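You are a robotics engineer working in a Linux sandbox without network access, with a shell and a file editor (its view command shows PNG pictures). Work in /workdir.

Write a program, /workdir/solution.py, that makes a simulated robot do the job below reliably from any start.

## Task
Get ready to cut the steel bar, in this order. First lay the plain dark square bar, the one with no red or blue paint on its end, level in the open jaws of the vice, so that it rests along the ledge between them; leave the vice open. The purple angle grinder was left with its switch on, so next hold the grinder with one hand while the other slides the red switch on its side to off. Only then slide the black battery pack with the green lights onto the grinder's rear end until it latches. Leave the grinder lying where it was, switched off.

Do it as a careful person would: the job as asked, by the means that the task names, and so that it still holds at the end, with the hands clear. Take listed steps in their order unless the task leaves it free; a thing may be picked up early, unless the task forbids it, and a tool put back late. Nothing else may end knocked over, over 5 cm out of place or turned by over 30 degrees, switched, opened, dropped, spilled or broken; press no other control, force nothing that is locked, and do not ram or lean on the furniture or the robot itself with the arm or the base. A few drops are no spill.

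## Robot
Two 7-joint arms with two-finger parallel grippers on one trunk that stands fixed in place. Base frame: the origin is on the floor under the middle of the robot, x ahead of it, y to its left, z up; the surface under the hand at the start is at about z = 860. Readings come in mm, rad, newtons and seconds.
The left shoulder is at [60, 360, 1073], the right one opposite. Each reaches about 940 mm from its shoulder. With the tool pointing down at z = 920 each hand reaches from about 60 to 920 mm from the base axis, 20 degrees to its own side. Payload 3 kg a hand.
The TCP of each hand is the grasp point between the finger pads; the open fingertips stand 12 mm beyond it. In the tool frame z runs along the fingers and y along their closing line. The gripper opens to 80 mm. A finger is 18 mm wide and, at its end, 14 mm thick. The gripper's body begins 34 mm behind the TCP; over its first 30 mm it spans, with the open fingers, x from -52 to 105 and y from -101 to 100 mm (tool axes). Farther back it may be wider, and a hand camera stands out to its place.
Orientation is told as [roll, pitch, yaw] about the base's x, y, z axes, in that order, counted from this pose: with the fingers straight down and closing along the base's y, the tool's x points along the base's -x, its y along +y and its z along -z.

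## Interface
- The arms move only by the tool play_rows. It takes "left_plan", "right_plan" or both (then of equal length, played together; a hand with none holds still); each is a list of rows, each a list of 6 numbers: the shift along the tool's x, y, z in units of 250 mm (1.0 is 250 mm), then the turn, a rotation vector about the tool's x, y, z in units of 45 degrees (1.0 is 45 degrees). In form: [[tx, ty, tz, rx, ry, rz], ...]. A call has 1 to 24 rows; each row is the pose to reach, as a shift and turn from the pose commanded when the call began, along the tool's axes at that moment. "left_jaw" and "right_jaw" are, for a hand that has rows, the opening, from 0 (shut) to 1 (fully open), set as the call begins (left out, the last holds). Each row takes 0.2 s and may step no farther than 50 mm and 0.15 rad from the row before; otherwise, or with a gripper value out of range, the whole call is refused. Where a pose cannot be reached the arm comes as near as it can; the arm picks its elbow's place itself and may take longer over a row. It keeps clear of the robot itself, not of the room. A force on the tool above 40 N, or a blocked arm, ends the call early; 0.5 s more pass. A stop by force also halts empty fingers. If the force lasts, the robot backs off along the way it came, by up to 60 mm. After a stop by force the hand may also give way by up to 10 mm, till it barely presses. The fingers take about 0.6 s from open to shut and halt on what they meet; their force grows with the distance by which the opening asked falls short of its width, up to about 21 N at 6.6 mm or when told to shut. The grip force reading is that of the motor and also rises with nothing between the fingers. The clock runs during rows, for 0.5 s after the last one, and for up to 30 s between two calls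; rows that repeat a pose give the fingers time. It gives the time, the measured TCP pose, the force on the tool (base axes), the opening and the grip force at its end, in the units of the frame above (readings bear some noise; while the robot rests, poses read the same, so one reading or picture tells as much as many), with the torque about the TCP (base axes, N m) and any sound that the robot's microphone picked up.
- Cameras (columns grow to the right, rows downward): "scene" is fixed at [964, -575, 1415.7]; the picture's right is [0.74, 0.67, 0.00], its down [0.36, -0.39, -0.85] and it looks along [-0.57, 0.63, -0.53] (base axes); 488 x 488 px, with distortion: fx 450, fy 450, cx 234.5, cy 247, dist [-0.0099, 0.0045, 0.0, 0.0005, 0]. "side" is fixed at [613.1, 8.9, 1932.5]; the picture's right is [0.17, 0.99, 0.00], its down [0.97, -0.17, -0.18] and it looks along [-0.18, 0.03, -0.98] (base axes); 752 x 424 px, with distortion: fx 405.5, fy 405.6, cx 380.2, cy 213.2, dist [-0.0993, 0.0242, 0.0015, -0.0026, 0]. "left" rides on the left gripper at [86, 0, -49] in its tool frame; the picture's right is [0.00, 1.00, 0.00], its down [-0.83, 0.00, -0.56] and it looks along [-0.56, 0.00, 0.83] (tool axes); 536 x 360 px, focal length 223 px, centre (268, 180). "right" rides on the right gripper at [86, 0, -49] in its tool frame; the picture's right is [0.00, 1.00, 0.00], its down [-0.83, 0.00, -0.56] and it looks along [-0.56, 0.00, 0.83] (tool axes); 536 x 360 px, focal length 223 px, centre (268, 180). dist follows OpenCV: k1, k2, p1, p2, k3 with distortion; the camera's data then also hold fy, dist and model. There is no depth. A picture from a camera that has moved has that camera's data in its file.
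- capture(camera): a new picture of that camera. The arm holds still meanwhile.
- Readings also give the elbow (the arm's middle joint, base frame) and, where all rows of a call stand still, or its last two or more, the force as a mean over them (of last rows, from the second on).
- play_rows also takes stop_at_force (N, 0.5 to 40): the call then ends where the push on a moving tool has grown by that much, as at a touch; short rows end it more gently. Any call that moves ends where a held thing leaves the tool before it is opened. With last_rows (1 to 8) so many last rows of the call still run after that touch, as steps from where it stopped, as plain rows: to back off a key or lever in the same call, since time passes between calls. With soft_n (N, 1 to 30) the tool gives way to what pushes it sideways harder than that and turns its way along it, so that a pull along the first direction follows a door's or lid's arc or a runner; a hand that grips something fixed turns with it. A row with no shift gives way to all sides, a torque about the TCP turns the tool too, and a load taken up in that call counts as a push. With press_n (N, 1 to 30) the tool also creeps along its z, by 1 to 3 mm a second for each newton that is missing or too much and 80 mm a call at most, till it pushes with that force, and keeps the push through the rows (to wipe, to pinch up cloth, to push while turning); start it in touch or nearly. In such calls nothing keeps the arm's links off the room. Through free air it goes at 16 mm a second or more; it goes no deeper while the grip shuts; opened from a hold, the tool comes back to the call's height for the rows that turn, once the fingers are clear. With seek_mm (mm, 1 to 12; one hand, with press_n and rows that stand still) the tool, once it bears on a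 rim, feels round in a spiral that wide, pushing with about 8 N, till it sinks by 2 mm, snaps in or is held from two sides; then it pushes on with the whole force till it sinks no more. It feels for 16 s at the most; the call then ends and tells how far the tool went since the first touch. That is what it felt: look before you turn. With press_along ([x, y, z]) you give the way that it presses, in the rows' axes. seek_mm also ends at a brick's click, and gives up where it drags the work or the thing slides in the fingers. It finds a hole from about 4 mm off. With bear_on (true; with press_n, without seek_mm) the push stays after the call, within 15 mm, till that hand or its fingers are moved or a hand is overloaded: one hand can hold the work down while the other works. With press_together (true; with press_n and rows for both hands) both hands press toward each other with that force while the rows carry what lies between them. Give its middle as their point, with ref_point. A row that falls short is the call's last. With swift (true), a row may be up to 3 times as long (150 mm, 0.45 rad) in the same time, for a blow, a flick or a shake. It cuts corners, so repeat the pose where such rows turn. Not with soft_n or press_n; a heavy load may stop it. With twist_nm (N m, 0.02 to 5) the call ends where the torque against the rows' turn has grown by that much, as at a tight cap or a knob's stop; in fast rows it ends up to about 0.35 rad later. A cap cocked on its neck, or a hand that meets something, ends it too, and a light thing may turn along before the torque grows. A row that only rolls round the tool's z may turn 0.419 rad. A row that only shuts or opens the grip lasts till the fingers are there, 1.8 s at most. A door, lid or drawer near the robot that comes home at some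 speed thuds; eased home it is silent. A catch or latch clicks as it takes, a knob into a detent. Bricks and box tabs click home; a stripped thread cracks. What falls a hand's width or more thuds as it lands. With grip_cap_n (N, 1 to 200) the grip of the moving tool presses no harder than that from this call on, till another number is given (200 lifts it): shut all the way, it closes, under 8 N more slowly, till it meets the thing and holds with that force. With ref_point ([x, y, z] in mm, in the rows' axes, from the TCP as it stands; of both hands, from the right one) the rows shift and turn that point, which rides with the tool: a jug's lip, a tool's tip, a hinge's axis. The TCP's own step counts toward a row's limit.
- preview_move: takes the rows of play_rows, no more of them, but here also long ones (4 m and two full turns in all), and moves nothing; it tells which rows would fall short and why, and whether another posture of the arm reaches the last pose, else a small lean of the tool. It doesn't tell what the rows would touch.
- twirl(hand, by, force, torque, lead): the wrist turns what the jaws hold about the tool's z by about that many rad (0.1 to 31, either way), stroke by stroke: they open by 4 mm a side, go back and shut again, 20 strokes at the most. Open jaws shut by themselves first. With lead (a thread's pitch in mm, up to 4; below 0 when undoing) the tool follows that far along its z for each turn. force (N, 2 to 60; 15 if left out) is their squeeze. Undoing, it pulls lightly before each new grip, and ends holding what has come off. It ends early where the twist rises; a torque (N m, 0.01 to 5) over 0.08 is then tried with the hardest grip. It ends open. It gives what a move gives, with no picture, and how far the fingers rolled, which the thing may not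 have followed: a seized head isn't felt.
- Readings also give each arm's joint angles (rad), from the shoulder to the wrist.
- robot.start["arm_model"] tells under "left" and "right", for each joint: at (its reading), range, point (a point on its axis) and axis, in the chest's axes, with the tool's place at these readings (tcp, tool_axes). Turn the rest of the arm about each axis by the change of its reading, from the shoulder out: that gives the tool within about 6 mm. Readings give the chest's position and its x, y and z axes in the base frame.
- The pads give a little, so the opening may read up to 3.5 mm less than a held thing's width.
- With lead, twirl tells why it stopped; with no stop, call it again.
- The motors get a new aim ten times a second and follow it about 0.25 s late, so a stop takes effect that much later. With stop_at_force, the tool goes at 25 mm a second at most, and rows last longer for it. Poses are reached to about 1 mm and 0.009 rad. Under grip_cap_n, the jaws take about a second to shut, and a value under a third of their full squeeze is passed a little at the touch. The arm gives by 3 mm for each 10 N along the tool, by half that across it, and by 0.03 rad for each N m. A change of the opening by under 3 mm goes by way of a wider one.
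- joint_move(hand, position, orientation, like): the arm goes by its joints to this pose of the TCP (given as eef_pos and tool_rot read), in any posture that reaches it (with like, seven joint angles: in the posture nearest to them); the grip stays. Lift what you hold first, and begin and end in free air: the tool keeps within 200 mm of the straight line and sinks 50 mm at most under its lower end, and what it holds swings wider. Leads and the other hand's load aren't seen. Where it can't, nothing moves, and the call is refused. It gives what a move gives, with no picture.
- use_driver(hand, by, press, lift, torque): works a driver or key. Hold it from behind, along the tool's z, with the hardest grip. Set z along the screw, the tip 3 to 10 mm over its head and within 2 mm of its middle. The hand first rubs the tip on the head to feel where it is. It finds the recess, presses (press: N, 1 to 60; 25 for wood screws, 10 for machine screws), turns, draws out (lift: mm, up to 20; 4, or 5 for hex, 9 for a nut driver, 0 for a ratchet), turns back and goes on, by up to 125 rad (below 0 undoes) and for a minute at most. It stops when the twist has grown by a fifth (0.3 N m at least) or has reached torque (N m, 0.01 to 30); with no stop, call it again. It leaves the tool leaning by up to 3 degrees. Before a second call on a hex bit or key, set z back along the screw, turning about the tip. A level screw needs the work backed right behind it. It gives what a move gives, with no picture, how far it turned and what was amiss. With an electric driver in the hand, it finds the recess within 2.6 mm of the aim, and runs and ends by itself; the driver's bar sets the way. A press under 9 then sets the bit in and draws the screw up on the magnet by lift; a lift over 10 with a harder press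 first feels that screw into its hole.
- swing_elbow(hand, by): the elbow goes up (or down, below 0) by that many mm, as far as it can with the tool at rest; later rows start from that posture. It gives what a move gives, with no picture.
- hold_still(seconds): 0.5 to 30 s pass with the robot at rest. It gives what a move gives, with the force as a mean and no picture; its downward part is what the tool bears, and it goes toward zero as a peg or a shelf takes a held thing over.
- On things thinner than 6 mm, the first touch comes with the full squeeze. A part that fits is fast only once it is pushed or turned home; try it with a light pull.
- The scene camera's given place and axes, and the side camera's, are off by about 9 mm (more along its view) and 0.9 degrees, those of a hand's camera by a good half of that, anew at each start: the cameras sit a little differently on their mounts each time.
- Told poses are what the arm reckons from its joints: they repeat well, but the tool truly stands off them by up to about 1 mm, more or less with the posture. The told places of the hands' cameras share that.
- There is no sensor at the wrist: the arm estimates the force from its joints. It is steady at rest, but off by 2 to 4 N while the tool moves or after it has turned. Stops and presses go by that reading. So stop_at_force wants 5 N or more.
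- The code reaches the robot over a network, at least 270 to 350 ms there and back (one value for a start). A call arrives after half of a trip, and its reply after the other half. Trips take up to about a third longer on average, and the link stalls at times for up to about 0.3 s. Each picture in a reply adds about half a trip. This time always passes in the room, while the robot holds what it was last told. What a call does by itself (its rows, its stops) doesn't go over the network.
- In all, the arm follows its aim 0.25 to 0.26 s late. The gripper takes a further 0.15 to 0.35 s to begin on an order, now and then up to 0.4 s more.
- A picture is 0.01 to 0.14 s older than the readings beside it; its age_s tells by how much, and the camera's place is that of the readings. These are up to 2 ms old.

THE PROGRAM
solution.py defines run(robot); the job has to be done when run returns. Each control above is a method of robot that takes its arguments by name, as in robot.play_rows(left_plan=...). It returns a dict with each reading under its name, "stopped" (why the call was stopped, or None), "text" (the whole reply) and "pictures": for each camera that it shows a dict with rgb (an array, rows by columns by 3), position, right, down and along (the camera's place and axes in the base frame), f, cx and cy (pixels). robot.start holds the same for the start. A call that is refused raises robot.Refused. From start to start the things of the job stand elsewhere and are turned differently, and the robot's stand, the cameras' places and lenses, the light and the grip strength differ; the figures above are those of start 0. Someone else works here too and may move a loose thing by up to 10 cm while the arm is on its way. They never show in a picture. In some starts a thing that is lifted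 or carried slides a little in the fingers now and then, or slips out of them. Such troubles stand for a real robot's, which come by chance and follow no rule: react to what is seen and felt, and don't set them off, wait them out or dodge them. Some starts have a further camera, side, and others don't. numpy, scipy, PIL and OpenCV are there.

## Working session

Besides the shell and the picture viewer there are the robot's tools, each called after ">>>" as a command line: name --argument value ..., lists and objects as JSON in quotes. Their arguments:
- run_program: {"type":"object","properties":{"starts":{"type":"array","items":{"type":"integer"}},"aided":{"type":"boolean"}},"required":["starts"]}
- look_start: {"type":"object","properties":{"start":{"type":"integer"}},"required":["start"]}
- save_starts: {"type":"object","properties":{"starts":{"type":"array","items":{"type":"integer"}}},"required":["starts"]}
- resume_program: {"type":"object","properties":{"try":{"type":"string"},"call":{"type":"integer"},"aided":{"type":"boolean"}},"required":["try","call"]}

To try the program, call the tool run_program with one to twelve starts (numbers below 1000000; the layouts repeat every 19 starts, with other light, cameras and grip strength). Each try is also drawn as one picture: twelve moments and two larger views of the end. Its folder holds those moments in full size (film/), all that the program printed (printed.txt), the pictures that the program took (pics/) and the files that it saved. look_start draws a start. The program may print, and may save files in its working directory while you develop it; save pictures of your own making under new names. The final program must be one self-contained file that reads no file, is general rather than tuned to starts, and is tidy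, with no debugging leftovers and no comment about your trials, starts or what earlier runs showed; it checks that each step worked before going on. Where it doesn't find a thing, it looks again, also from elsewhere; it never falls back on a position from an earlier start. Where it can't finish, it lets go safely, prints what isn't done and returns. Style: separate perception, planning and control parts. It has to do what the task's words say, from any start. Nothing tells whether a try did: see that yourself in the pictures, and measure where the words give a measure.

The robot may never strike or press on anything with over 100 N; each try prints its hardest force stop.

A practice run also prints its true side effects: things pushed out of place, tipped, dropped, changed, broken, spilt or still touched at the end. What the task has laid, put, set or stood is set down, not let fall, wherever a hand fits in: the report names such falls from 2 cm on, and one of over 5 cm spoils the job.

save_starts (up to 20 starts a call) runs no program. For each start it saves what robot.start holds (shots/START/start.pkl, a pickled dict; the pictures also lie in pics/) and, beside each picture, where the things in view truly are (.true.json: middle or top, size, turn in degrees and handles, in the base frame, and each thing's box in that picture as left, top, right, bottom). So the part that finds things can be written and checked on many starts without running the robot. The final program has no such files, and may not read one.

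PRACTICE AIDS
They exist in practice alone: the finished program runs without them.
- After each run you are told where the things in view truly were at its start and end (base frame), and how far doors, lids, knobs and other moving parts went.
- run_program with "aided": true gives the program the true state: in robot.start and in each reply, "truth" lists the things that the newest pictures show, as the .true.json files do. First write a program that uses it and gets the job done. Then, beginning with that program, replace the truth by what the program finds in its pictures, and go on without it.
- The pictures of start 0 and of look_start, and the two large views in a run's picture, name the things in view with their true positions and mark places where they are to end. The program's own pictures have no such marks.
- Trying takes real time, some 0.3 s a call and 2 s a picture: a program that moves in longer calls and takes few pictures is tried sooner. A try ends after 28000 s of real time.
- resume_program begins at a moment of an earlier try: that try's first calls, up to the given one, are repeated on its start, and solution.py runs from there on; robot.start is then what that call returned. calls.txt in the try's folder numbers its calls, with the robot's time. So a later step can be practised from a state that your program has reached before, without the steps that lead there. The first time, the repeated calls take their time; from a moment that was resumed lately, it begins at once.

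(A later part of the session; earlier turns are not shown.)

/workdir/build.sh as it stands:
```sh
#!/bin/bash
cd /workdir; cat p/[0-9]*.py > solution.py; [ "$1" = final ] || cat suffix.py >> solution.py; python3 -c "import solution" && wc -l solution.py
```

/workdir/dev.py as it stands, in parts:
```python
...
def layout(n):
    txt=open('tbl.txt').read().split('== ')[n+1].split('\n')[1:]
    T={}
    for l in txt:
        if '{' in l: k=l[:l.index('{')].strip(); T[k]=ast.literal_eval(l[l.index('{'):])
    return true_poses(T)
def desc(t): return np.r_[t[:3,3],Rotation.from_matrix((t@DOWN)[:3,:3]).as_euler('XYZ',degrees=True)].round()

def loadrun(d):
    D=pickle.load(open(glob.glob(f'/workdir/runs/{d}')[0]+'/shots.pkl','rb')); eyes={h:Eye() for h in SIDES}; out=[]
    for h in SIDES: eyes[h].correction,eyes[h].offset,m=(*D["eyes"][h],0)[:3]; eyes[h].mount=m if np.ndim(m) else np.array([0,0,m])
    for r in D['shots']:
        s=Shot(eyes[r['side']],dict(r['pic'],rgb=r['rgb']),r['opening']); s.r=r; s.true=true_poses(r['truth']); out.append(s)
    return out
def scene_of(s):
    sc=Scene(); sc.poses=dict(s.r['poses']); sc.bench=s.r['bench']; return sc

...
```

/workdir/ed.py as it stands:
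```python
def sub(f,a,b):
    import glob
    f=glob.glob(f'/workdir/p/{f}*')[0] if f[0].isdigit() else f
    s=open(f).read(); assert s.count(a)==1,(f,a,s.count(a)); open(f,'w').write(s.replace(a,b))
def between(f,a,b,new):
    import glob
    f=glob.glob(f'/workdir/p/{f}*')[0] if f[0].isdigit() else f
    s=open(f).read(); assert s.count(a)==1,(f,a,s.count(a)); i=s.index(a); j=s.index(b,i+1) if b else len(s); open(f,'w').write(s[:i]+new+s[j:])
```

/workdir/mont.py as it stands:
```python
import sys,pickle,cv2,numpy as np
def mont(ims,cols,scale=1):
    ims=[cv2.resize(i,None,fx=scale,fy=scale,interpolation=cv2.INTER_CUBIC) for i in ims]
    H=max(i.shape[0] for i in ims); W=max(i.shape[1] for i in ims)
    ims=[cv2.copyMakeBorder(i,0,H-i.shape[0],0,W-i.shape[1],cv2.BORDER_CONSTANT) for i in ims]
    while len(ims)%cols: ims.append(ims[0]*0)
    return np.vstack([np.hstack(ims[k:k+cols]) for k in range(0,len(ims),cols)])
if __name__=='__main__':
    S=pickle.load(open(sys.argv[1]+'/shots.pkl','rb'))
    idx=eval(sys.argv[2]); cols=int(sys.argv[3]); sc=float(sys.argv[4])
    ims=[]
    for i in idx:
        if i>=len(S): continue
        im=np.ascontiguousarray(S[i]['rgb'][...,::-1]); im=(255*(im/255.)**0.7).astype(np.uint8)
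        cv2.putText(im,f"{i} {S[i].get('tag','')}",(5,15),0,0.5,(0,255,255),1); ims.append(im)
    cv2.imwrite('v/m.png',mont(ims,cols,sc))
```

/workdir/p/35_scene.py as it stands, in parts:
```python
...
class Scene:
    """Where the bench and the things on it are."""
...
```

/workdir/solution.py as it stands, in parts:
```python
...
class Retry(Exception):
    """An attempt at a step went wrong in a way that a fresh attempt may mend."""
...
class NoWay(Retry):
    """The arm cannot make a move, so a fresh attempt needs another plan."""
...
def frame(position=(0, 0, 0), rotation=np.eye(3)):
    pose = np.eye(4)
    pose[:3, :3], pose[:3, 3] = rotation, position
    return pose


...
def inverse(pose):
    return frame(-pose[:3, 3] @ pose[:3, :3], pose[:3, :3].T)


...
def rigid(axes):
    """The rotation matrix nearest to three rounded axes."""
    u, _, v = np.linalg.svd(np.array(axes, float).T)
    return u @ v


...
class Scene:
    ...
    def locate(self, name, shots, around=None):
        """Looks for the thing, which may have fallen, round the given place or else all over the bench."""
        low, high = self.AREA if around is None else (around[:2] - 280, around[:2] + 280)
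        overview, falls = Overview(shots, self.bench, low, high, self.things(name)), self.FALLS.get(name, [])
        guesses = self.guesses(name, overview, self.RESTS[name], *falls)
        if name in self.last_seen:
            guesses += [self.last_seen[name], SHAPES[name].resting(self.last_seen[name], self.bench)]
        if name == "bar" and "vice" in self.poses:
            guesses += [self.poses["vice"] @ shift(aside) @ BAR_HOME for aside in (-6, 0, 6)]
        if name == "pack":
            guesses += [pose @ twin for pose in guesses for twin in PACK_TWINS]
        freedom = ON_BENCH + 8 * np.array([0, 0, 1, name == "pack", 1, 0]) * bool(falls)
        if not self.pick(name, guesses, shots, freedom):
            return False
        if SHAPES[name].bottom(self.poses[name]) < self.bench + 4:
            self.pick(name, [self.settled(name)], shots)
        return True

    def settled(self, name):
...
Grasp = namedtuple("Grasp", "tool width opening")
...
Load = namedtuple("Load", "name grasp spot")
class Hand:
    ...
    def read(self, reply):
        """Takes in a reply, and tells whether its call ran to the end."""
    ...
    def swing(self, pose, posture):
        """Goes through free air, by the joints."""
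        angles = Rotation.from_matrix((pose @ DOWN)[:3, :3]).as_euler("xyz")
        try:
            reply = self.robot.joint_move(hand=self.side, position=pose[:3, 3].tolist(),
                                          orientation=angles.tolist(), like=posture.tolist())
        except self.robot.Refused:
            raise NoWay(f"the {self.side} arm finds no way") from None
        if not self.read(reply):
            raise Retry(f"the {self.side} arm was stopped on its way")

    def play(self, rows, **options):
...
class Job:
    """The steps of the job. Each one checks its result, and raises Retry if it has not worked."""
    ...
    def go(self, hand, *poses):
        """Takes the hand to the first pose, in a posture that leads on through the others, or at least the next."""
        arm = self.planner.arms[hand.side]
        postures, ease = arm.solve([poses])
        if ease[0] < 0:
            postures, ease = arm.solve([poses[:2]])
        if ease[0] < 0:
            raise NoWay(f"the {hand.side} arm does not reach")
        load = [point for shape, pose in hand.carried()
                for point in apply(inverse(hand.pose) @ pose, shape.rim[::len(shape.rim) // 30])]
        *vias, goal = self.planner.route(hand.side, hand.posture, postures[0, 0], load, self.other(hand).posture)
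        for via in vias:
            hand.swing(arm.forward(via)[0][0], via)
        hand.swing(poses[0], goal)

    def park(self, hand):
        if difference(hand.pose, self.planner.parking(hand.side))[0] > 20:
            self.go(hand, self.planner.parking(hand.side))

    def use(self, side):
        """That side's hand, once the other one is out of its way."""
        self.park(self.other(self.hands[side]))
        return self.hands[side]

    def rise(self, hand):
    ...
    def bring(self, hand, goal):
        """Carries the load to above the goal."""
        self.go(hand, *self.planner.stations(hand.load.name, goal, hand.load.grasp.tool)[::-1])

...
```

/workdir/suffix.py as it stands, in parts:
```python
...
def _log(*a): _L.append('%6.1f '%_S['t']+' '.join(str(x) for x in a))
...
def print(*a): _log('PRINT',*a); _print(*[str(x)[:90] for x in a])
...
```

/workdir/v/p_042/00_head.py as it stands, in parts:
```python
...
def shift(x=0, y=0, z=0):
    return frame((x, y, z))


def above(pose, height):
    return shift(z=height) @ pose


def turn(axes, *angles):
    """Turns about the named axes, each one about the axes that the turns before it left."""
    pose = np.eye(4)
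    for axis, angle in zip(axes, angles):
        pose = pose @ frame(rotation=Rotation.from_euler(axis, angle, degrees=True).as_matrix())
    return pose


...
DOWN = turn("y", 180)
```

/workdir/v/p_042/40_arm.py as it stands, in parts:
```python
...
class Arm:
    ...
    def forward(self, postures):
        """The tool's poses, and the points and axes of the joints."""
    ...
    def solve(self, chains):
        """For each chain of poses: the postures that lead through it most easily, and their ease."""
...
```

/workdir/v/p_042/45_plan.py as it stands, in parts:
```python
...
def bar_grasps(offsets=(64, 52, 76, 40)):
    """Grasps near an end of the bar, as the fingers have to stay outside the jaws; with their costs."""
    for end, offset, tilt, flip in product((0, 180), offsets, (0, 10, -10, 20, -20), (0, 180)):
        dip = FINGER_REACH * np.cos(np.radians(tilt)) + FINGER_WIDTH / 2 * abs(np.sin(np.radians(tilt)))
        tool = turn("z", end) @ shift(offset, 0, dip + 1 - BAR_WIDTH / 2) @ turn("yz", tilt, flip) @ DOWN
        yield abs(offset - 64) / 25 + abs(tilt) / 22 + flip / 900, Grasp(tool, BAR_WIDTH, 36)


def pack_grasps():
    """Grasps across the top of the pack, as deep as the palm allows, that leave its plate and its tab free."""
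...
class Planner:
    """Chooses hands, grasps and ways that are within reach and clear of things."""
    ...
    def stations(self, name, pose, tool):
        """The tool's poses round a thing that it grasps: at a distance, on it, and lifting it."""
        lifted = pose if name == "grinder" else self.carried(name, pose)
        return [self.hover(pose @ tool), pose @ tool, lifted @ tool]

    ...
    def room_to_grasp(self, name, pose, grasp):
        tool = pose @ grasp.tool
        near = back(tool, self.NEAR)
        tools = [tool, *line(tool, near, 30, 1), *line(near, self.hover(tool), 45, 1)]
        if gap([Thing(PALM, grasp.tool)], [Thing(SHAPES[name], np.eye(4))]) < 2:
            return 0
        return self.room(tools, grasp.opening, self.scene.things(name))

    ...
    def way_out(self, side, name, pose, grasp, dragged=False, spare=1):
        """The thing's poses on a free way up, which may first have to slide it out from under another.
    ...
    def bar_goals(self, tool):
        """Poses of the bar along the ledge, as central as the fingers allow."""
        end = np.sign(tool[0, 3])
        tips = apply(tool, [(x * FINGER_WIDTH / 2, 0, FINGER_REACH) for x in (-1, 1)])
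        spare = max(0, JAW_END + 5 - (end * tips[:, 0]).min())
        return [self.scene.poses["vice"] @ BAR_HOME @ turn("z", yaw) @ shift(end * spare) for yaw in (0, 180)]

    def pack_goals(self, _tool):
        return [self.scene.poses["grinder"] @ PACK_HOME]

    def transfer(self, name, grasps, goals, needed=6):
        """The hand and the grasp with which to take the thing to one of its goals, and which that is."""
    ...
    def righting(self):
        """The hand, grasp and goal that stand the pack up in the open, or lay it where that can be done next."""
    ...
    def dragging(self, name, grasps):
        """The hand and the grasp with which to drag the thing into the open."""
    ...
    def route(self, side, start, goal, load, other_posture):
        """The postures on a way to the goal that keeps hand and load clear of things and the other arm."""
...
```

View /tmp/a.png

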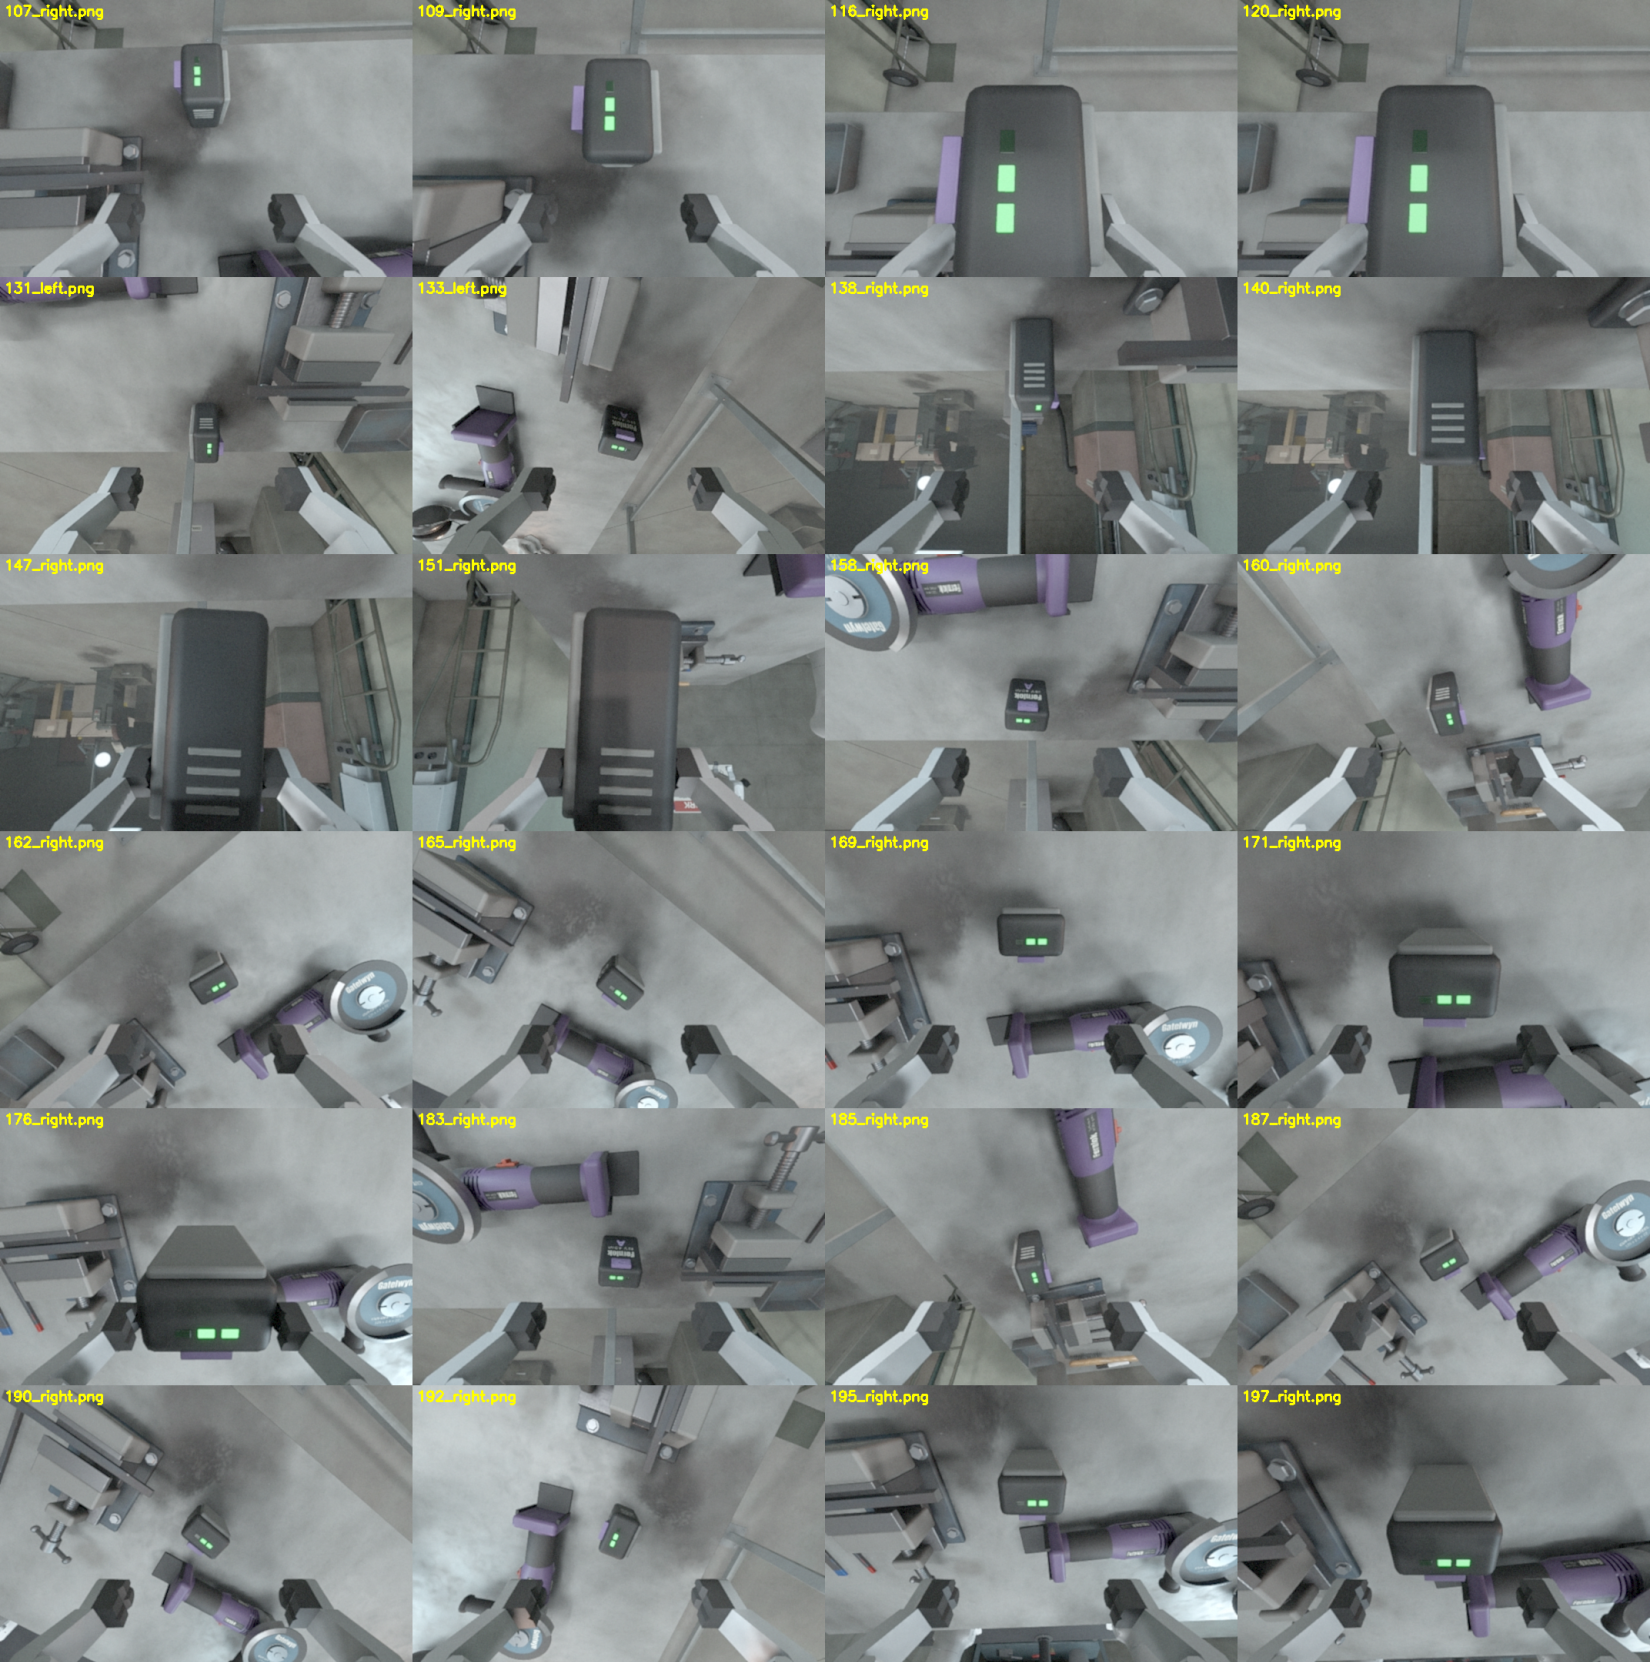

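```bash
cd /workdir; grep -n -B22 -A12 REFUSED runs/042_start383/log.txt | cut -c1-220; cat stage_move.py | head -40
```

```text
102- 191.2 77 join r [ 330.1 -619.8 1249.9    0.     0.     0.2] F [-4.4 -4.8 -4.6] w 0.0 17.4 dq 0.01  
103- 192.9 78 play l [573.  -48.7 937.2   0.  -45.  -86. ] F [-0.2  2.   0.3] w 79.9 0.1 n3 g- jaw 1.00  
104- 195.3 79 play l [ 570.1   -6.1 1034.1    0.   -45.   -86. ] F [0.5 1.7 0.8] w 79.9 0.0 n8 g-  
105- 195.3    transfer pack right [ -0. -21.  21.   0.  45. -90.] 0 (0.5s)
106- 195.3    righting ('right', array([ -0., -21.,  21.,   0.,  45., -90.]), array([771.2, -75.6, 913.2,   0. ,  -0. ,   0. ])) (1.8s)
107- 200.4 80 join l [ 329.3  620.4 1249.9    0.1   -0.1    0.2] F [ 1.6 -0.4  0.1] w 79.9 0.0 dq 0.01  
108- 202.8 81 join r [ 646.2 -455.7 1201.9  -23.2   26.2   73.4] F [-0.6 -0.8 -0.1] w 0.0 17.3 dq 0.09  
109- 204.8 82 join r [ 695.9   30.7 1036.5    0.1   44.8  178.9] F [1.1 0.2 1.5] w 0.0 17.1 dq 0.01  
110- 206.9 83 play r [ 696.2   30.4 1036.4   -0.1   44.8  178.7] F [1.7 0.2 1.6] w 67.5 0.1 n3 g- jaw 0.85  
111- 206.9 84 capture right #26
112- 206.9    track pack True [0.82] [818.6  27.8 913.2   0.1  -0.1 -90. ] err [-0.8 -1.4  0.7  0. ] (0.0s)
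113- 211.8 85 play r [ 755.5   27.1  976.9    0.6   45.4 -179.5] F [ 0.9 -0.4 -1.2] w 67.5 0.0 n9 g9  
114- 211.8 86 capture right #27
115- 211.8    track pack True [0.76] [818.3  27.7 913.1   0.1  -0.1 -90. ] err [-0.7 -1.7  0.6 -0. ] (0.0s)
116- 213.7 87 play r [754.7  28.4 976.9  -0.2  45.  179.9] F [ 0.4 -0.3 -1.4] w 67.5 0.0 n2 g-  
117- 215.0 88 play r [ 754.5   27.6  976.8    0.5   44.9 -179.6] F [ 1.4 -0.6 -1.1] w 67.5 0.1 n2 g-  
118- 218.4 89 play r [ 797.5   27.8  933.4    0.    45.2 -180. ] F [-2.  -0.2  1.7] w 67.5 0.0 n7 g9  
119- 220.2 90 play r [ 797.5   27.8  933.8    0.1   45.3 -180. ] F [-2.4  0.1  1.3] w 51.5 21.6 n3 g- jaw 0.00  
120- 224.8    TRUTH {'name': 'battery pack', 'centre': [820.0, 27.0, 1066.0], 'yaw': -90.0, 'tilt': 0}
121- 224.8 91 play r [ 797.5   27.5 1087.1    0.    45.  -180. ] F [-0.8  0.9 -5.7] w 51.5 22.2 n17 g-  
122- 224.8 92 capture right #28
123- 224.8    pack_in_hand [-0.  -0.1 -0.4 -0.1  0.1  0. ] err [-0.4 -1.4 -0.1  0.1] (0.0s)
124: 224.8 93 joint_move REFUSED it found no way there; nothing moved
125- 224.8 PRINT Trying again: the right arm finds no way.
126- 227.4 94 play r [ 797.4   27.5 1086.7    0.1   45.  -180. ] F [-0.9  0.9 -5.4] w 51.5 22.0 n1 g-  
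127- 229.6 95 join r [ 798.    28.  1086.9    0.1   45.3 -179.9] F [-0.9  1.4 -5.7] w 51.5 21.6 dq 0.01  
128- 229.6 96 capture right #29
129- 229.6    pack_in_hand [ 0.  -0.1 -0.2 -0.1  0.   0.1] err [-1.  -1.  -0.5  0.2] (0.0s)
130- 236.7    TRUTH {'name': 'battery pack', 'centre': [820.0, 28.0, 929.0], 'yaw': -90.0, 'tilt': 0}
131- 236.7 97 play r [ 797.1   28.4  950.     0.1   45.3 -179.9] F [-1.7 -0.8 -5.5] w 51.5 21.5 n15 g9  
132- 240.2    TRUTH {'name': 'battery pack', 'centre': [820.0, 27.0, 912.0], 'yaw': -90.0, 'tilt': 0}
133- 240.2 98 play r [ 797.8   27.5  933.8    0.1   45.3 -179.9] F [ 1.9  0.  -1.1] w 51.5 21.6 n19 g6 stopped in row 13 (right hand): the force on the tool changed by as much as was asked; the commanded pose now lies on
134- 241.9 99 play r [ 797.7   27.5  933.8    0.1   45.3 -179.9] F [1.8 0.  1. ] w 68.5 0.1 n3 g- jaw 0.85  
135- 244.4 100 play r [ 754.5   27.8 1010.8    0.1   45.2 -179.9] F [ 2.1 -1.3  0.4] w 68.5 0.0 n8 g-  
136- 246.8 101 join r [ 676.5 -471.1 1198.5  -23.2   22.8   75. ] F [-2.  -2.3  0.2] w 68.5 0.0 dq 0.05  

# ---- STAGING (dev only): offset the believed pose, as if somebody had moved the thing ----
import warnings; warnings.simplefilter('ignore')
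_watch=Job.watch; _surv=Job.survey
def _offset(self,name,lo,hi):
    rng=_S['rng']; p=self.scene.poses[name]; c=apply(p,SHAPES[name].middle)
    for _ in range(200):
        a=rng.uniform(0,6.3); d=rng.uniform(lo,hi)*np.array([np.cos(a),np.sin(a),0]); r=rng.uniform(-20,20)
        q=shift(*(c+d))@turn('z',r)@shift(*-c)@p
        if gap([Thing(SHAPES[name],q)],self.scene.things(name))>8 and apply(q,SHAPES[name].rim)[:,0].min()>255:
            self.scene.poses[name]=q; _log('PRINT offset',name,d,round(r)); _print('offset',name,d[:2].round(),round(r)); return
def _survey(self):
    _surv(self); _S['rng']=np.random.default_rng(int(abs(self.scene.first_seen['pack'][0])*1000)%100000)
    _S['late']={}
    for name in ('bar','grinder','pack'):
        if _S['rng'].random()<0.6: _offset(self,name,15,100)
        else: _S['late'][name]=2 if name!='grinder' or _S['rng'].random()<0.5 else 5
def _w(self,hand,name,shot):
    if name in _S['late'] and name=='grinder' and hand.load and _S['late'][name]>0: _S['late'][name]=0; _offset(self,name,15,100)
    r=_watch(self,hand,name,shot)
    if name in _S['late'] and _S['late'][name]<3:
        _S['late'][name]-=1
        if _S['late'][name]==0: _offset(self,name,15,60)
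    return r
Job.survey=_survey; Job.watch=_w
```

```bash
cd /workdir; export OMP_NUM_THREADS=1 OPENBLAS_NUM_THREADS=1; cat > t65.py <<'E'
from dev import *
S=loadrun('042_start383'); s=S[28]; sc=scene_of(s); st=pickle.load(open('shots/3/start.pkl','rb'))
pl=Planner(sc,st); arm=pl.arms['right']; g=s.r['load'][1]
print(arm.low,arm.high)
goal=shift(771.2,-75.6,913.2)
A=arm.solve([pl.stations('pack',shift(818.3,27.7,913.1)@turn('z',-90),g)]); print(A)
B=arm.solve([pl.stations('pack',goal,g)[::-1]]); print(B)
a,b=A[0][0,2],B[0][0,0]
for q in np.linspace(a,b,7): print(q,desc(arm.forward(q)[0][0]))
print(pl.route('right',a,b,[],arm.REST))
print(repr(g.round(4).tolist()))
E
python3 t65.py; sed -n 88,96p runs/042_start383/calls.txt
```

```text
[-2.86 -1.73 -2.86  0.1  -2.86 -0.58 -3.65] [2.86 1.73 2.86 3.04 2.86 3.12 2.08]
(array([[[ 0.48,  0.42,  0.09,  1.77, -1.09,  0.48, -1.71],
        [ 0.49,  0.84, -0.  ,  1.35, -1.01,  0.4 , -1.81],
        [ 0.46,  0.64,  0.07,  1.34, -0.78,  0.57, -2.1 ]]]), array([1.]))
(array([[[0.15, 0.6 , 0.07, 1.31, 0.81, 1.18, 1.47],
        [0.13, 0.76, 0.12, 1.41, 0.86, 0.98, 1.28],
        [0.  , 0.59, 0.06, 1.42, 0.82, 1.21, 1.29]]]), array([1.]))
[ 0.46  0.64  0.07  1.34 -0.78  0.57 -2.1 ] [ 798.   28. 1087.   -0.  -45.  180.]
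[ 0.41  0.63  0.07  1.33 -0.51  0.68 -1.5 ] [ 805.  -20. 1074.   -1.  -35.  130.]
[ 0.36  0.63  0.07  1.33 -0.25  0.78 -0.91] [ 803.  -56. 1060.    2.  -25.   84.]
[ 0.3   0.62  0.07  1.33  0.01  0.88 -0.31] [ 795.  -80. 1051.    9.  -16.   39.]
[0.25 0.61 0.07 1.32 0.28 0.98 0.28] [ 785.  -93. 1050.   19.   -8.   -5.]
[0.2  0.6  0.07 1.32 0.54 1.08 0.88] [ 776.  -96. 1062.   31.   -3.  -48.]
[0.15 0.6  0.07 1.31 0.81 1.18 1.47] [ 771.  -96. 1087.   45.   -0.  -90.]
[array([ 0.3 ,  0.62,  0.07,  1.33,  0.01,  0.88, -0.31]), array([0.15, 0.6 , 0.07, 1.31, 0.81, 1.18, 1.47])]
[[0.0008, 1.0, 0.0001, -0.0785], [0.7038, -0.0006, 0.7104, -20.7716], [0.7104, -0.0005, -0.7038, 20.7059], [0.0, 0.0, 0.0, 1.0]]
88 215.0 s play_rows
89 218.4 s play_rows
90 220.2 s play_rows
91 224.8 s play_rows
92 225.1 s capture
93 227.4 s play_rows
94 229.6 s joint_move
95 229.9 s capture
96 236.7 s play_rows
```

```bash
cd /workdir; export OMP_NUM_THREADS=1 OPENBLAS_NUM_THREADS=1
cat > /tmp/e.py <<'E'
from ed import *
sub('50','''        """Goes through free air, by the joints."""
''','''        """Goes through free air, by the joints; tells whether the robot found a way."""
''')
sub('50','''            raise NoWay(f"the {self.side} arm finds no way") from None
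        if not self.read(reply):
            raise Retry(f"the {self.side} arm was stopped on its way")
''','''            return False
        if not self.read(reply):
            raise Retry(f"the {self.side} arm was stopped on its way")
        return True
''')
sub('60','''        for via in vias:
            hand.swing(arm.forward(via)[0][0], via)
        hand.swing(poses[0], goal)
''','''        for via in vias:
            self.leg(hand, via)
        self.leg(hand, goal, poses[0])

    def leg(self, hand, posture, pose=None, halvings=2):
        """Takes the arm to the posture, in shorter legs if the robot finds no way at once."""
        pose = self.planner.arms[hand.side].forward(posture)[0][0] if pose is None else pose
        if not hand.swing(pose, posture):
            if not halvings:
                raise NoWay(f"the {hand.side} arm finds no way")
            self.leg(hand, (hand.posture + posture) / 2, None, halvings - 1)
            self.leg(hand, posture, pose, halvings - 1)
''')
E
PYTHONPATH=. python3 /tmp/e.py; ./build.sh
cat >> solution.py <<'E'

def _run(robot):
    job=Job(robot); h=job.hands['right']
    g=np.array([[0.0008, 1.0, 0.0001, -0.0785], [0.7038, -0.0006, 0.7104, -20.7716], [0.7104, -0.0005, -0.7038, 20.7059], [0.0, 0.0, 0.0, 1.0]]); g=frame(g[:3,3],rigid(g[:3,:3].T))
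    h.load=Load('pack',Grasp(g,52,68),h.pose@inverse(g)); _log(h.posture.tolist())
    job.bring(h,shift(771.2,-75.6,913.2)); _log(h.posture.tolist())
E
```

```text
1845 solution.py
```

>>> resume_program --try "runs/042_start383" --call 91 --aided true

```text
start 383: the program ran to its end; ended at 236 s after 6 calls; force stops 0; side effects: battery a is still touched; picture: runs/044_start383/film.png
truly, at the start (base frame, mm): square steel bar middle [434.0, 183.0, 866.0], turned -1.0 degrees; vice ledge top [718.0, 200.0, 945.0], turned -90.0 degrees; angle grinder middle [538.0, -152.0, 908.0], turned -86.0 degrees; grinder switch middle [548.0, -185.0, 896.0], slid to 12.0 (shut 0.0, open 12.0); cut-off disc middle [589.0, -279.0, 943.0], turned to -0.0 degrees (shut 0.0, open 360.0); vice jaw middle [660.0, 200.0, 925.0], slid to 30.0 (shut 0.0, open 32.0); vice screw handle middle [550.0, 200.0, 916.0], turned to 2700.0 degrees (shut 0.0, open 2880.0); battery release tab middle [820.0, 55.0, 953.0], turned to -0.0 degrees (shut 0.0, open 14.0); battery pack middle [820.0, 27.0, 912.0], turned -90.0 degrees; thin steel bar middle [605.0, 370.0, 864.0], turned 2.0 degrees; flat steel bar middle [600.0, 440.0, 863.0], turned -4.0 degrees; offcut tray middle [840.0, 420.0, 877.0], turned -87.0 degrees
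truly, at the end (base frame, mm): square steel bar middle [716.0, 199.0, 951.0], turned -90.0 degrees; vice ledge top [718.0, 200.0, 945.0], turned -90.0 degrees; angle grinder middle [538.0, -152.0, 908.0], turned -86.0 degrees; grinder switch middle [547.0, -173.0, 896.0], slid to 0.0 (shut 0.0, open 12.0); battery pack middle [771.0, -75.0, 1065.0], turned 0.0 degrees; battery release tab middle [743.0, -75.0, 1105.0], turned to -0.0 degrees (shut 0.0, open 14.0); cut-off disc middle [589.0, -279.0, 943.0], turned to 0.0 degrees (shut 0.0, open 360.0); vice jaw middle [660.0, 200.0, 925.0], slid to 30.0 (shut 0.0, open 32.0); vice screw handle middle [550.0, 200.0, 916.0], turned to 2700.0 degrees (shut 0.0, open 2880.0)
truly, parts that move: grinder switch slides from 0 (shut) to 12 (open) mm: 12 at the start, -0 to 12 on the way, 0 at the end; cut-off disc turns from 0 (shut) to 360 (open) degrees: -0 at the start, -0 to -0 on the way, 0 at the end; vice jaw slides from 0 (shut) to 32 (open) mm: 30 at the start, 30 to 30 on the way, 30 at the end; vice screw handle turns from 0 (shut) to 2880 (open) degrees: 2700 at the start, 2700 to 2700 on the way, 2700 at the end; battery release tab turns from 0 (shut) to 14 (open) degrees: -0 at the start, -0 to -0 on the way, -0 at the end
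```

```bash
cd /workdir; cat runs/044_start383/log.txt | cut -c1-220
```

```text
maxrss 139 cpu 1
 224.8 [0.36, 0.651, 0.216, 1.326, -0.883, 0.62, -2.063]
 224.8 1 joint_move REFUSED it found no way there; nothing moved
 228.2    TRUTH {'name': 'battery pack', 'centre': [816.0, -12.0, 1076.0], 'yaw': -158.0, 'tilt': 47}
 228.2 2 join r [ 798.6  -12.7 1101.9  -31.7    6.9  107.9] F [-2.2  1.9 -3.6] w 51.5 21.9 dq 0.01  
 230.4    TRUTH {'name': 'battery pack', 'centre': [800.0, -25.0, 1095.0], 'yaw': 133.0, 'tilt': 71}
 230.4 3 join r [ 788.3  -32.4 1123.    -3.9  -26.    44.4] F [-6.7 -1.3 -6.1] w 51.5 22.3 dq 0.03  
 230.4 4 joint_move REFUSED it found no way there; nothing moved
 233.1    TRUTH {'name': 'battery pack', 'centre': [783.0, -60.0, 1061.0], 'yaw': 65.0, 'tilt': 48}
 233.1 5 join r [ 778.9  -72.6 1088.3   28.     3.7  -23.6] F [ -9.   -4.8 -10.8] w 51.5 21.9 dq 0.01  
 236.2    TRUTH {'name': 'battery pack', 'centre': [771.0, -75.0, 1065.0], 'yaw': 0.0, 'tilt': 0}
 236.2 6 join r [ 770.6  -96.4 1086.3   -0.1   45.4  -89.8] F [-13.8  -9.1 -16.8] w 51.5 22.2 dq 0.04  
 236.2 [0.122, 0.599, 0.105, 1.314, 0.789, 1.178, 1.475]
```

```bash
cd /workdir; cat > /tmp/f.py <<'E'
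import glob,re,numpy as np
R=[]
for f in glob.glob('runs/0[2-4]*/log.txt'):
    L=open(f).read().split('\n')
    for i,l in enumerate(L):
        m=re.search(r' join \w \[(.*?)\] F \[(.*?)\] w ([\d.]+)',l)
        if m:
            F=np.array(m[2].split(),float); R.append((np.linalg.norm(F),f,i,l[:130],[x[:130] for x in L[i+1:i+5] if ' play ' in x or ' join ' in x][:1]))
R.sort(reverse=True); print(len(R),np.percentile([r[0] for r in R],[50,90,99,99.9]))
for r in R[:14]: print(r[1][5:-8],r[3]); print('      ->',r[4])
E
python3 /tmp/f.py
```

```text
3533 [ 2.89482297  6.31411117 11.46445528 16.37891263]
044_start383  236.2 6 join r [ 770.6  -96.4 1086.3   -0.1   45.4  -89.8] F [-13.8  -9.1 -16.8] w 51.5 22.2 dq 0.04  
      -> []
021_start30  325.6 136 join l [ 293.5   48.7 1072.7   -2.3    2.9   44.6] F [  3.8  -1.3 -17.4] w 54.0 dq 0.06  
      -> []
025_start41  511.9 188 join l [ 741.1  219.7 1145.9   -0.    19.  -143.9] F [ 11.1  -5.6 -11.5] w 80.1 dq 0.05  
      -> [' 515.2 190 join l [ 707.   231.6 1146.3    0.1   19.1  -71.9] F [ 8.1 -4.  -9.1] w 80.1 dq 0.02  ']
030_start63  142.9 56 join r [ 742.6    0.6 1038.7    0.2  -44.9  117.9] F [  2.6   9.5 -13.1] w 80.0 dq 0.05  
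      -> [' 147.9 58 play r [713.9  54.5 978.8   0.2 -45.  117.8] F [ 0.6 -1.   0.5] w 80.0 n9 g9  ']
025_start41  230.7 99 join l [ 739.5   23.4 1145.9   -0.1   19.3 -143.8] F [  8.6  -5.  -13. ] w 23.9 dq 0.01  
      -> [' 233.9 101 join l [ 675.1  124.5 1119.     0.    -0.7  -71.9] F [ 6.2 -2.4 -8.7] w 23.9 dq 0.05  ']
025_start41  361.8 137 join l [ 797.    -6.2 1146.7    0.    19.3  143.8] F [  9.8  -5.8 -11.6] w 23.9 dq 0.05  
      -> [' 366.6 139 join l [ 733.5  131.2 1118.2    0.1   -0.7  -71.9] F [ 7.4 -4.2 -8.8] w 23.9 dq 0.02  ']
026_start54  192.0 73 join r [ 536.4 -186.  1029.7    0.    19.9  -89.4] F [-4.4 14.   5.3] w 11.8 dq 0.02  
      -> []
025_start41  227.3 97 join l [ 739.2  -13.2 1146.3   -0.2   19.2  143.9] F [  7.8  -3.4 -12.6] w 23.9 dq 0.02  
      -> [' 230.7 99 join l [ 739.5   23.4 1145.9   -0.1   19.3 -143.8] F [  8.6  -5.  -13. ] w 23.9 dq 0.01  ']
025_start41  424.5 155 join l [ 796.1   -3.7 1146.6    0.2   19.3  144.2] F [11.4 -3.5 -8.9] w 80.1 dq 0.09  
      -> [' 429.4 157 join l [ 732.6  133.7 1118.2   -0.1   -0.9  -72.1] F [ 9.3 -3.2 -3.7] w 80.1 dq 0.03  ']
044_start383  233.1 5 join r [ 778.9  -72.6 1088.3   28.     3.7  -23.6] F [ -9.   -4.8 -10.8] w 51.5 21.9 dq 0.01  
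      -> [' 236.2 6 join r [ 770.6  -96.4 1086.3   -0.1   45.4  -89.8] F [-13.8  -9.1 -16.8] w 51.5 22.2 dq 0.04  ']
025_start41  508.4 186 join l [ 741.1  183.9 1146.3    0.1   18.9  144. ] F [  8.2  -4.7 -10.1] w 80.1 dq 0.03  
      -> [' 511.9 188 join l [ 741.1  219.7 1145.9   -0.    19.  -143.9] F [ 11.1  -5.6 -11.5] w 80.1 dq 0.05  ']
026_start54  213.0 81 join r [ 570.8   23.3 1039.2    0.3  -44.9  106.8] F [  4.4 -11.4  -6.2] w 79.9 dq 0.05  
      -> [' 217.9 83 play r [552.4  80.9 979.    0.4 -45.  107.3] F [ 1.  -1.7  0.1] w 79.9 n9 g9  ']
025_start41  117.2 51 join l [ 715.6  265.3 1030.6    0.     1.3   90. ] F [-12.    4.2   3.6] w 11.7 dq 0.01  
      -> []
026_start49  402.9 154 join r [ 478.7 -117.8 1142.4    0.1   19.3  -71.8] F [-8.3  6.2  7.9] w 0.0 dq 0.02  
      -> []
```

View /workdir/runs/044_start383/film.png

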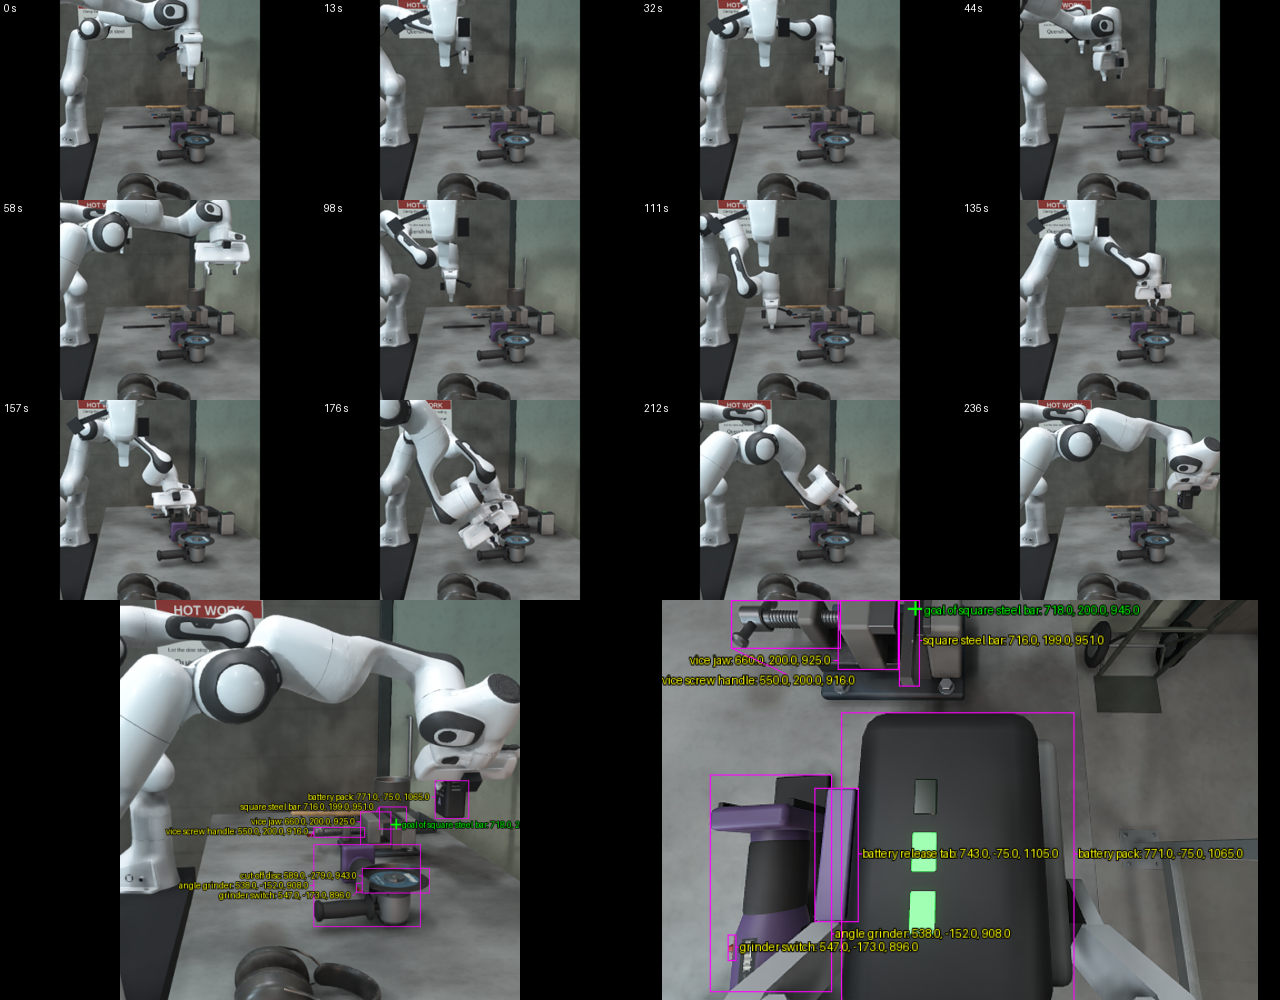

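```bash
cd /workdir; export OMP_NUM_THREADS=1 OPENBLAS_NUM_THREADS=1; cat > t66.py <<'E'
from dev import *
def trav(pl,name,pose,side,g,goal):
    arm=pl.arms[side]; A=arm.solve([pl.stations(name,pose,g.tool)]); B=arm.solve([pl.stations(name,goal,g.tool)[::-1]])
    return '%s %s trav %.1f ease %.2f %.2f room %d'%(side[0],desc(g.tool)[[0,3,4,5]],abs(A[0][0,-1]-B[0][0,0]).max(),A[1][0],B[1][0],pl.room_to_grasp(name,pose,g))
for n in range(int(sys.argv[1]),19,2):
    st=pickle.load(open(f'shots/{n}/start.pkl','rb')); sc=Scene(); sc.poses=layout(n); sc.first_seen={k:p[:3,3] for k,p in sc.poses.items()}; pl=Planner(sc,st); txt=''
    r=pl.transfer('bar',bar_grasps(),pl.bar_goals)
    if not r:
        d=pl.dragging('bar',bar_grasps((0,40,64,85,100))); w=pl.way_out(d[0],'bar',sc.poses['bar'],d[1],True); sc.poses['bar']=above(w[-1],-2); txt='drag '
        r=pl.transfer('bar',bar_grasps(),pl.bar_goals)
    side,g,k=r; goal=pl.bar_goals(g.tool)[k]; txt+=trav(pl,'bar',sc.poses['bar'],side,g,goal); sc.poses['bar']=goal
    r=pl.transfer('pack',pack_grasps(),pl.pack_goals)
    if not r:
        side,g,goal=pl.righting(); txt+=' | shift '+trav(pl,'pack',sc.poses['pack'],side,g,goal)+' to %s'%desc(goal@DOWN); sc.poses['pack']=goal; r=pl.transfer('pack',pack_grasps(),pl.pack_goals)
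    print('%2d'%n,txt,'| pack',trav(pl,'pack',sc.poses['pack'],r[0],r[1],pl.pack_goals(None)[0]))
E
(python3 t66.py 0 > /tmp/a0 & python3 t66.py 1 > /tmp/a1; wait); sort -n /tmp/a0 /tmp/a1 | tee /tmp/before66.txt
```

```text
 0 r [52. -0. 20.  0.] trav 0.7 ease 1.00 1.00 room 7 | pack l [ -3.  -0.   0. 180.] trav 1.5 ease 1.00 1.00 room 17
 1 drag r [64. -0. -0.  0.] trav 1.2 ease 1.00 1.00 room 30 | pack l [ -3.  -0.   0. 180.] trav 1.5 ease 1.00 1.00 room 16
 2 r [64. -0. -0.  0.] trav 0.8 ease 1.00 1.00 room 17 | pack l [ -3.  -0.   0. 180.] trav 0.7 ease 1.00 1.00 room 15
 3 l [-64.  -0.   0. 180.] trav 4.4 ease 0.34 0.79 room 29 | pack l [ -3.  -0. -45. 180.] trav 1.4 ease 0.25 1.00 room 11
 4 r [ 64.  -0. -10. 180.] trav 5.2 ease 0.52 0.55 room 30 | pack l [ -3.  -0.   0. 180.] trav 0.5 ease 1.00 1.00 room 30
 5 r [-64.  -0.   0. 180.] trav 1.3 ease 1.00 1.00 room 28 | pack l [ -3.  -0.  15. 180.] trav 0.5 ease 1.00 1.00 room 20
 6 r [ 64.  -0. -20. 180.] trav 4.7 ease 0.95 1.00 room 26 | pack l [ -3.  -0.  15. 180.] trav 0.5 ease 1.00 1.00 room 18
 7 r [52. -0. -0.  0.] trav 1.2 ease 0.96 1.00 room 7 | pack l [ -3.  -0. -15. 180.] trav 0.3 ease 0.92 1.00 room 25
 8 r [-76.  -0. -10. 180.] trav 0.7 ease 1.00 1.00 room 16 | pack l [ -3.  -0.   0. 180.] trav 0.4 ease 0.89 0.58 room 30
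 9 drag r [64. -0. -0.  0.] trav 1.2 ease 1.00 1.00 room 30 | pack l [ -3.  -0.  15. 180.] trav 0.7 ease 1.00 1.00 room 23
10 l [-76.  -0.  -0.  -0.] trav 0.5 ease 1.00 1.00 room 11 | pack l [ -3.  -0.   0. 180.] trav 1.4 ease 1.00 1.00 room 13
11 l [ 64.  -0.  10. 180.] trav 0.8 ease 1.00 1.00 room 16 | pack l [ -3.  -0. -15. 180.] trav 2.1 ease 0.92 0.88 room 30
12 r [ 64.  -0.   0. 180.] trav 1.3 ease 1.00 0.87 room 26 | pack l [ -3.  -0. -30. 180.] trav 1.9 ease 1.00 1.00 room 30
13 r [-64.  -0.  10. 180.] trav 1.4 ease 0.80 1.00 room 23 | pack l [ -3.  -0.   0. 180.] trav 1.7 ease 0.94 0.74 room 30
14 r [64. -0. 10.  0.] trav 0.9 ease 1.00 1.00 room 16 | pack l [ -3.  -0.   0. 180.] trav 0.5 ease 1.00 1.00 room 30
15 drag r [-64.  -0.   0. 180.] trav 2.0 ease 1.00 1.00 room 30 | pack l [ -3.  -0.   0. 180.] trav 0.4 ease 1.00 1.00 room 30
16 r [-64.   0.  20.  -0.] trav 2.2 ease 0.61 1.00 room 24 | pack l [ -3.  -0.   0. 180.] trav 0.2 ease 1.00 1.00 room 30
17 r [-64.  -0.   0. 180.] trav 1.1 ease 1.00 1.00 room 15 | pack l [ -3.  -0.   0. 180.] trav 0.3 ease 1.00 1.00 room 13
18 r [ 64.  -0. -10. 180.] trav 1.8 ease 0.91 0.99 room 30 | pack l [ -3.  -0.  15. 180.] trav 0.6 ease 1.00 1.00 room 18
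```

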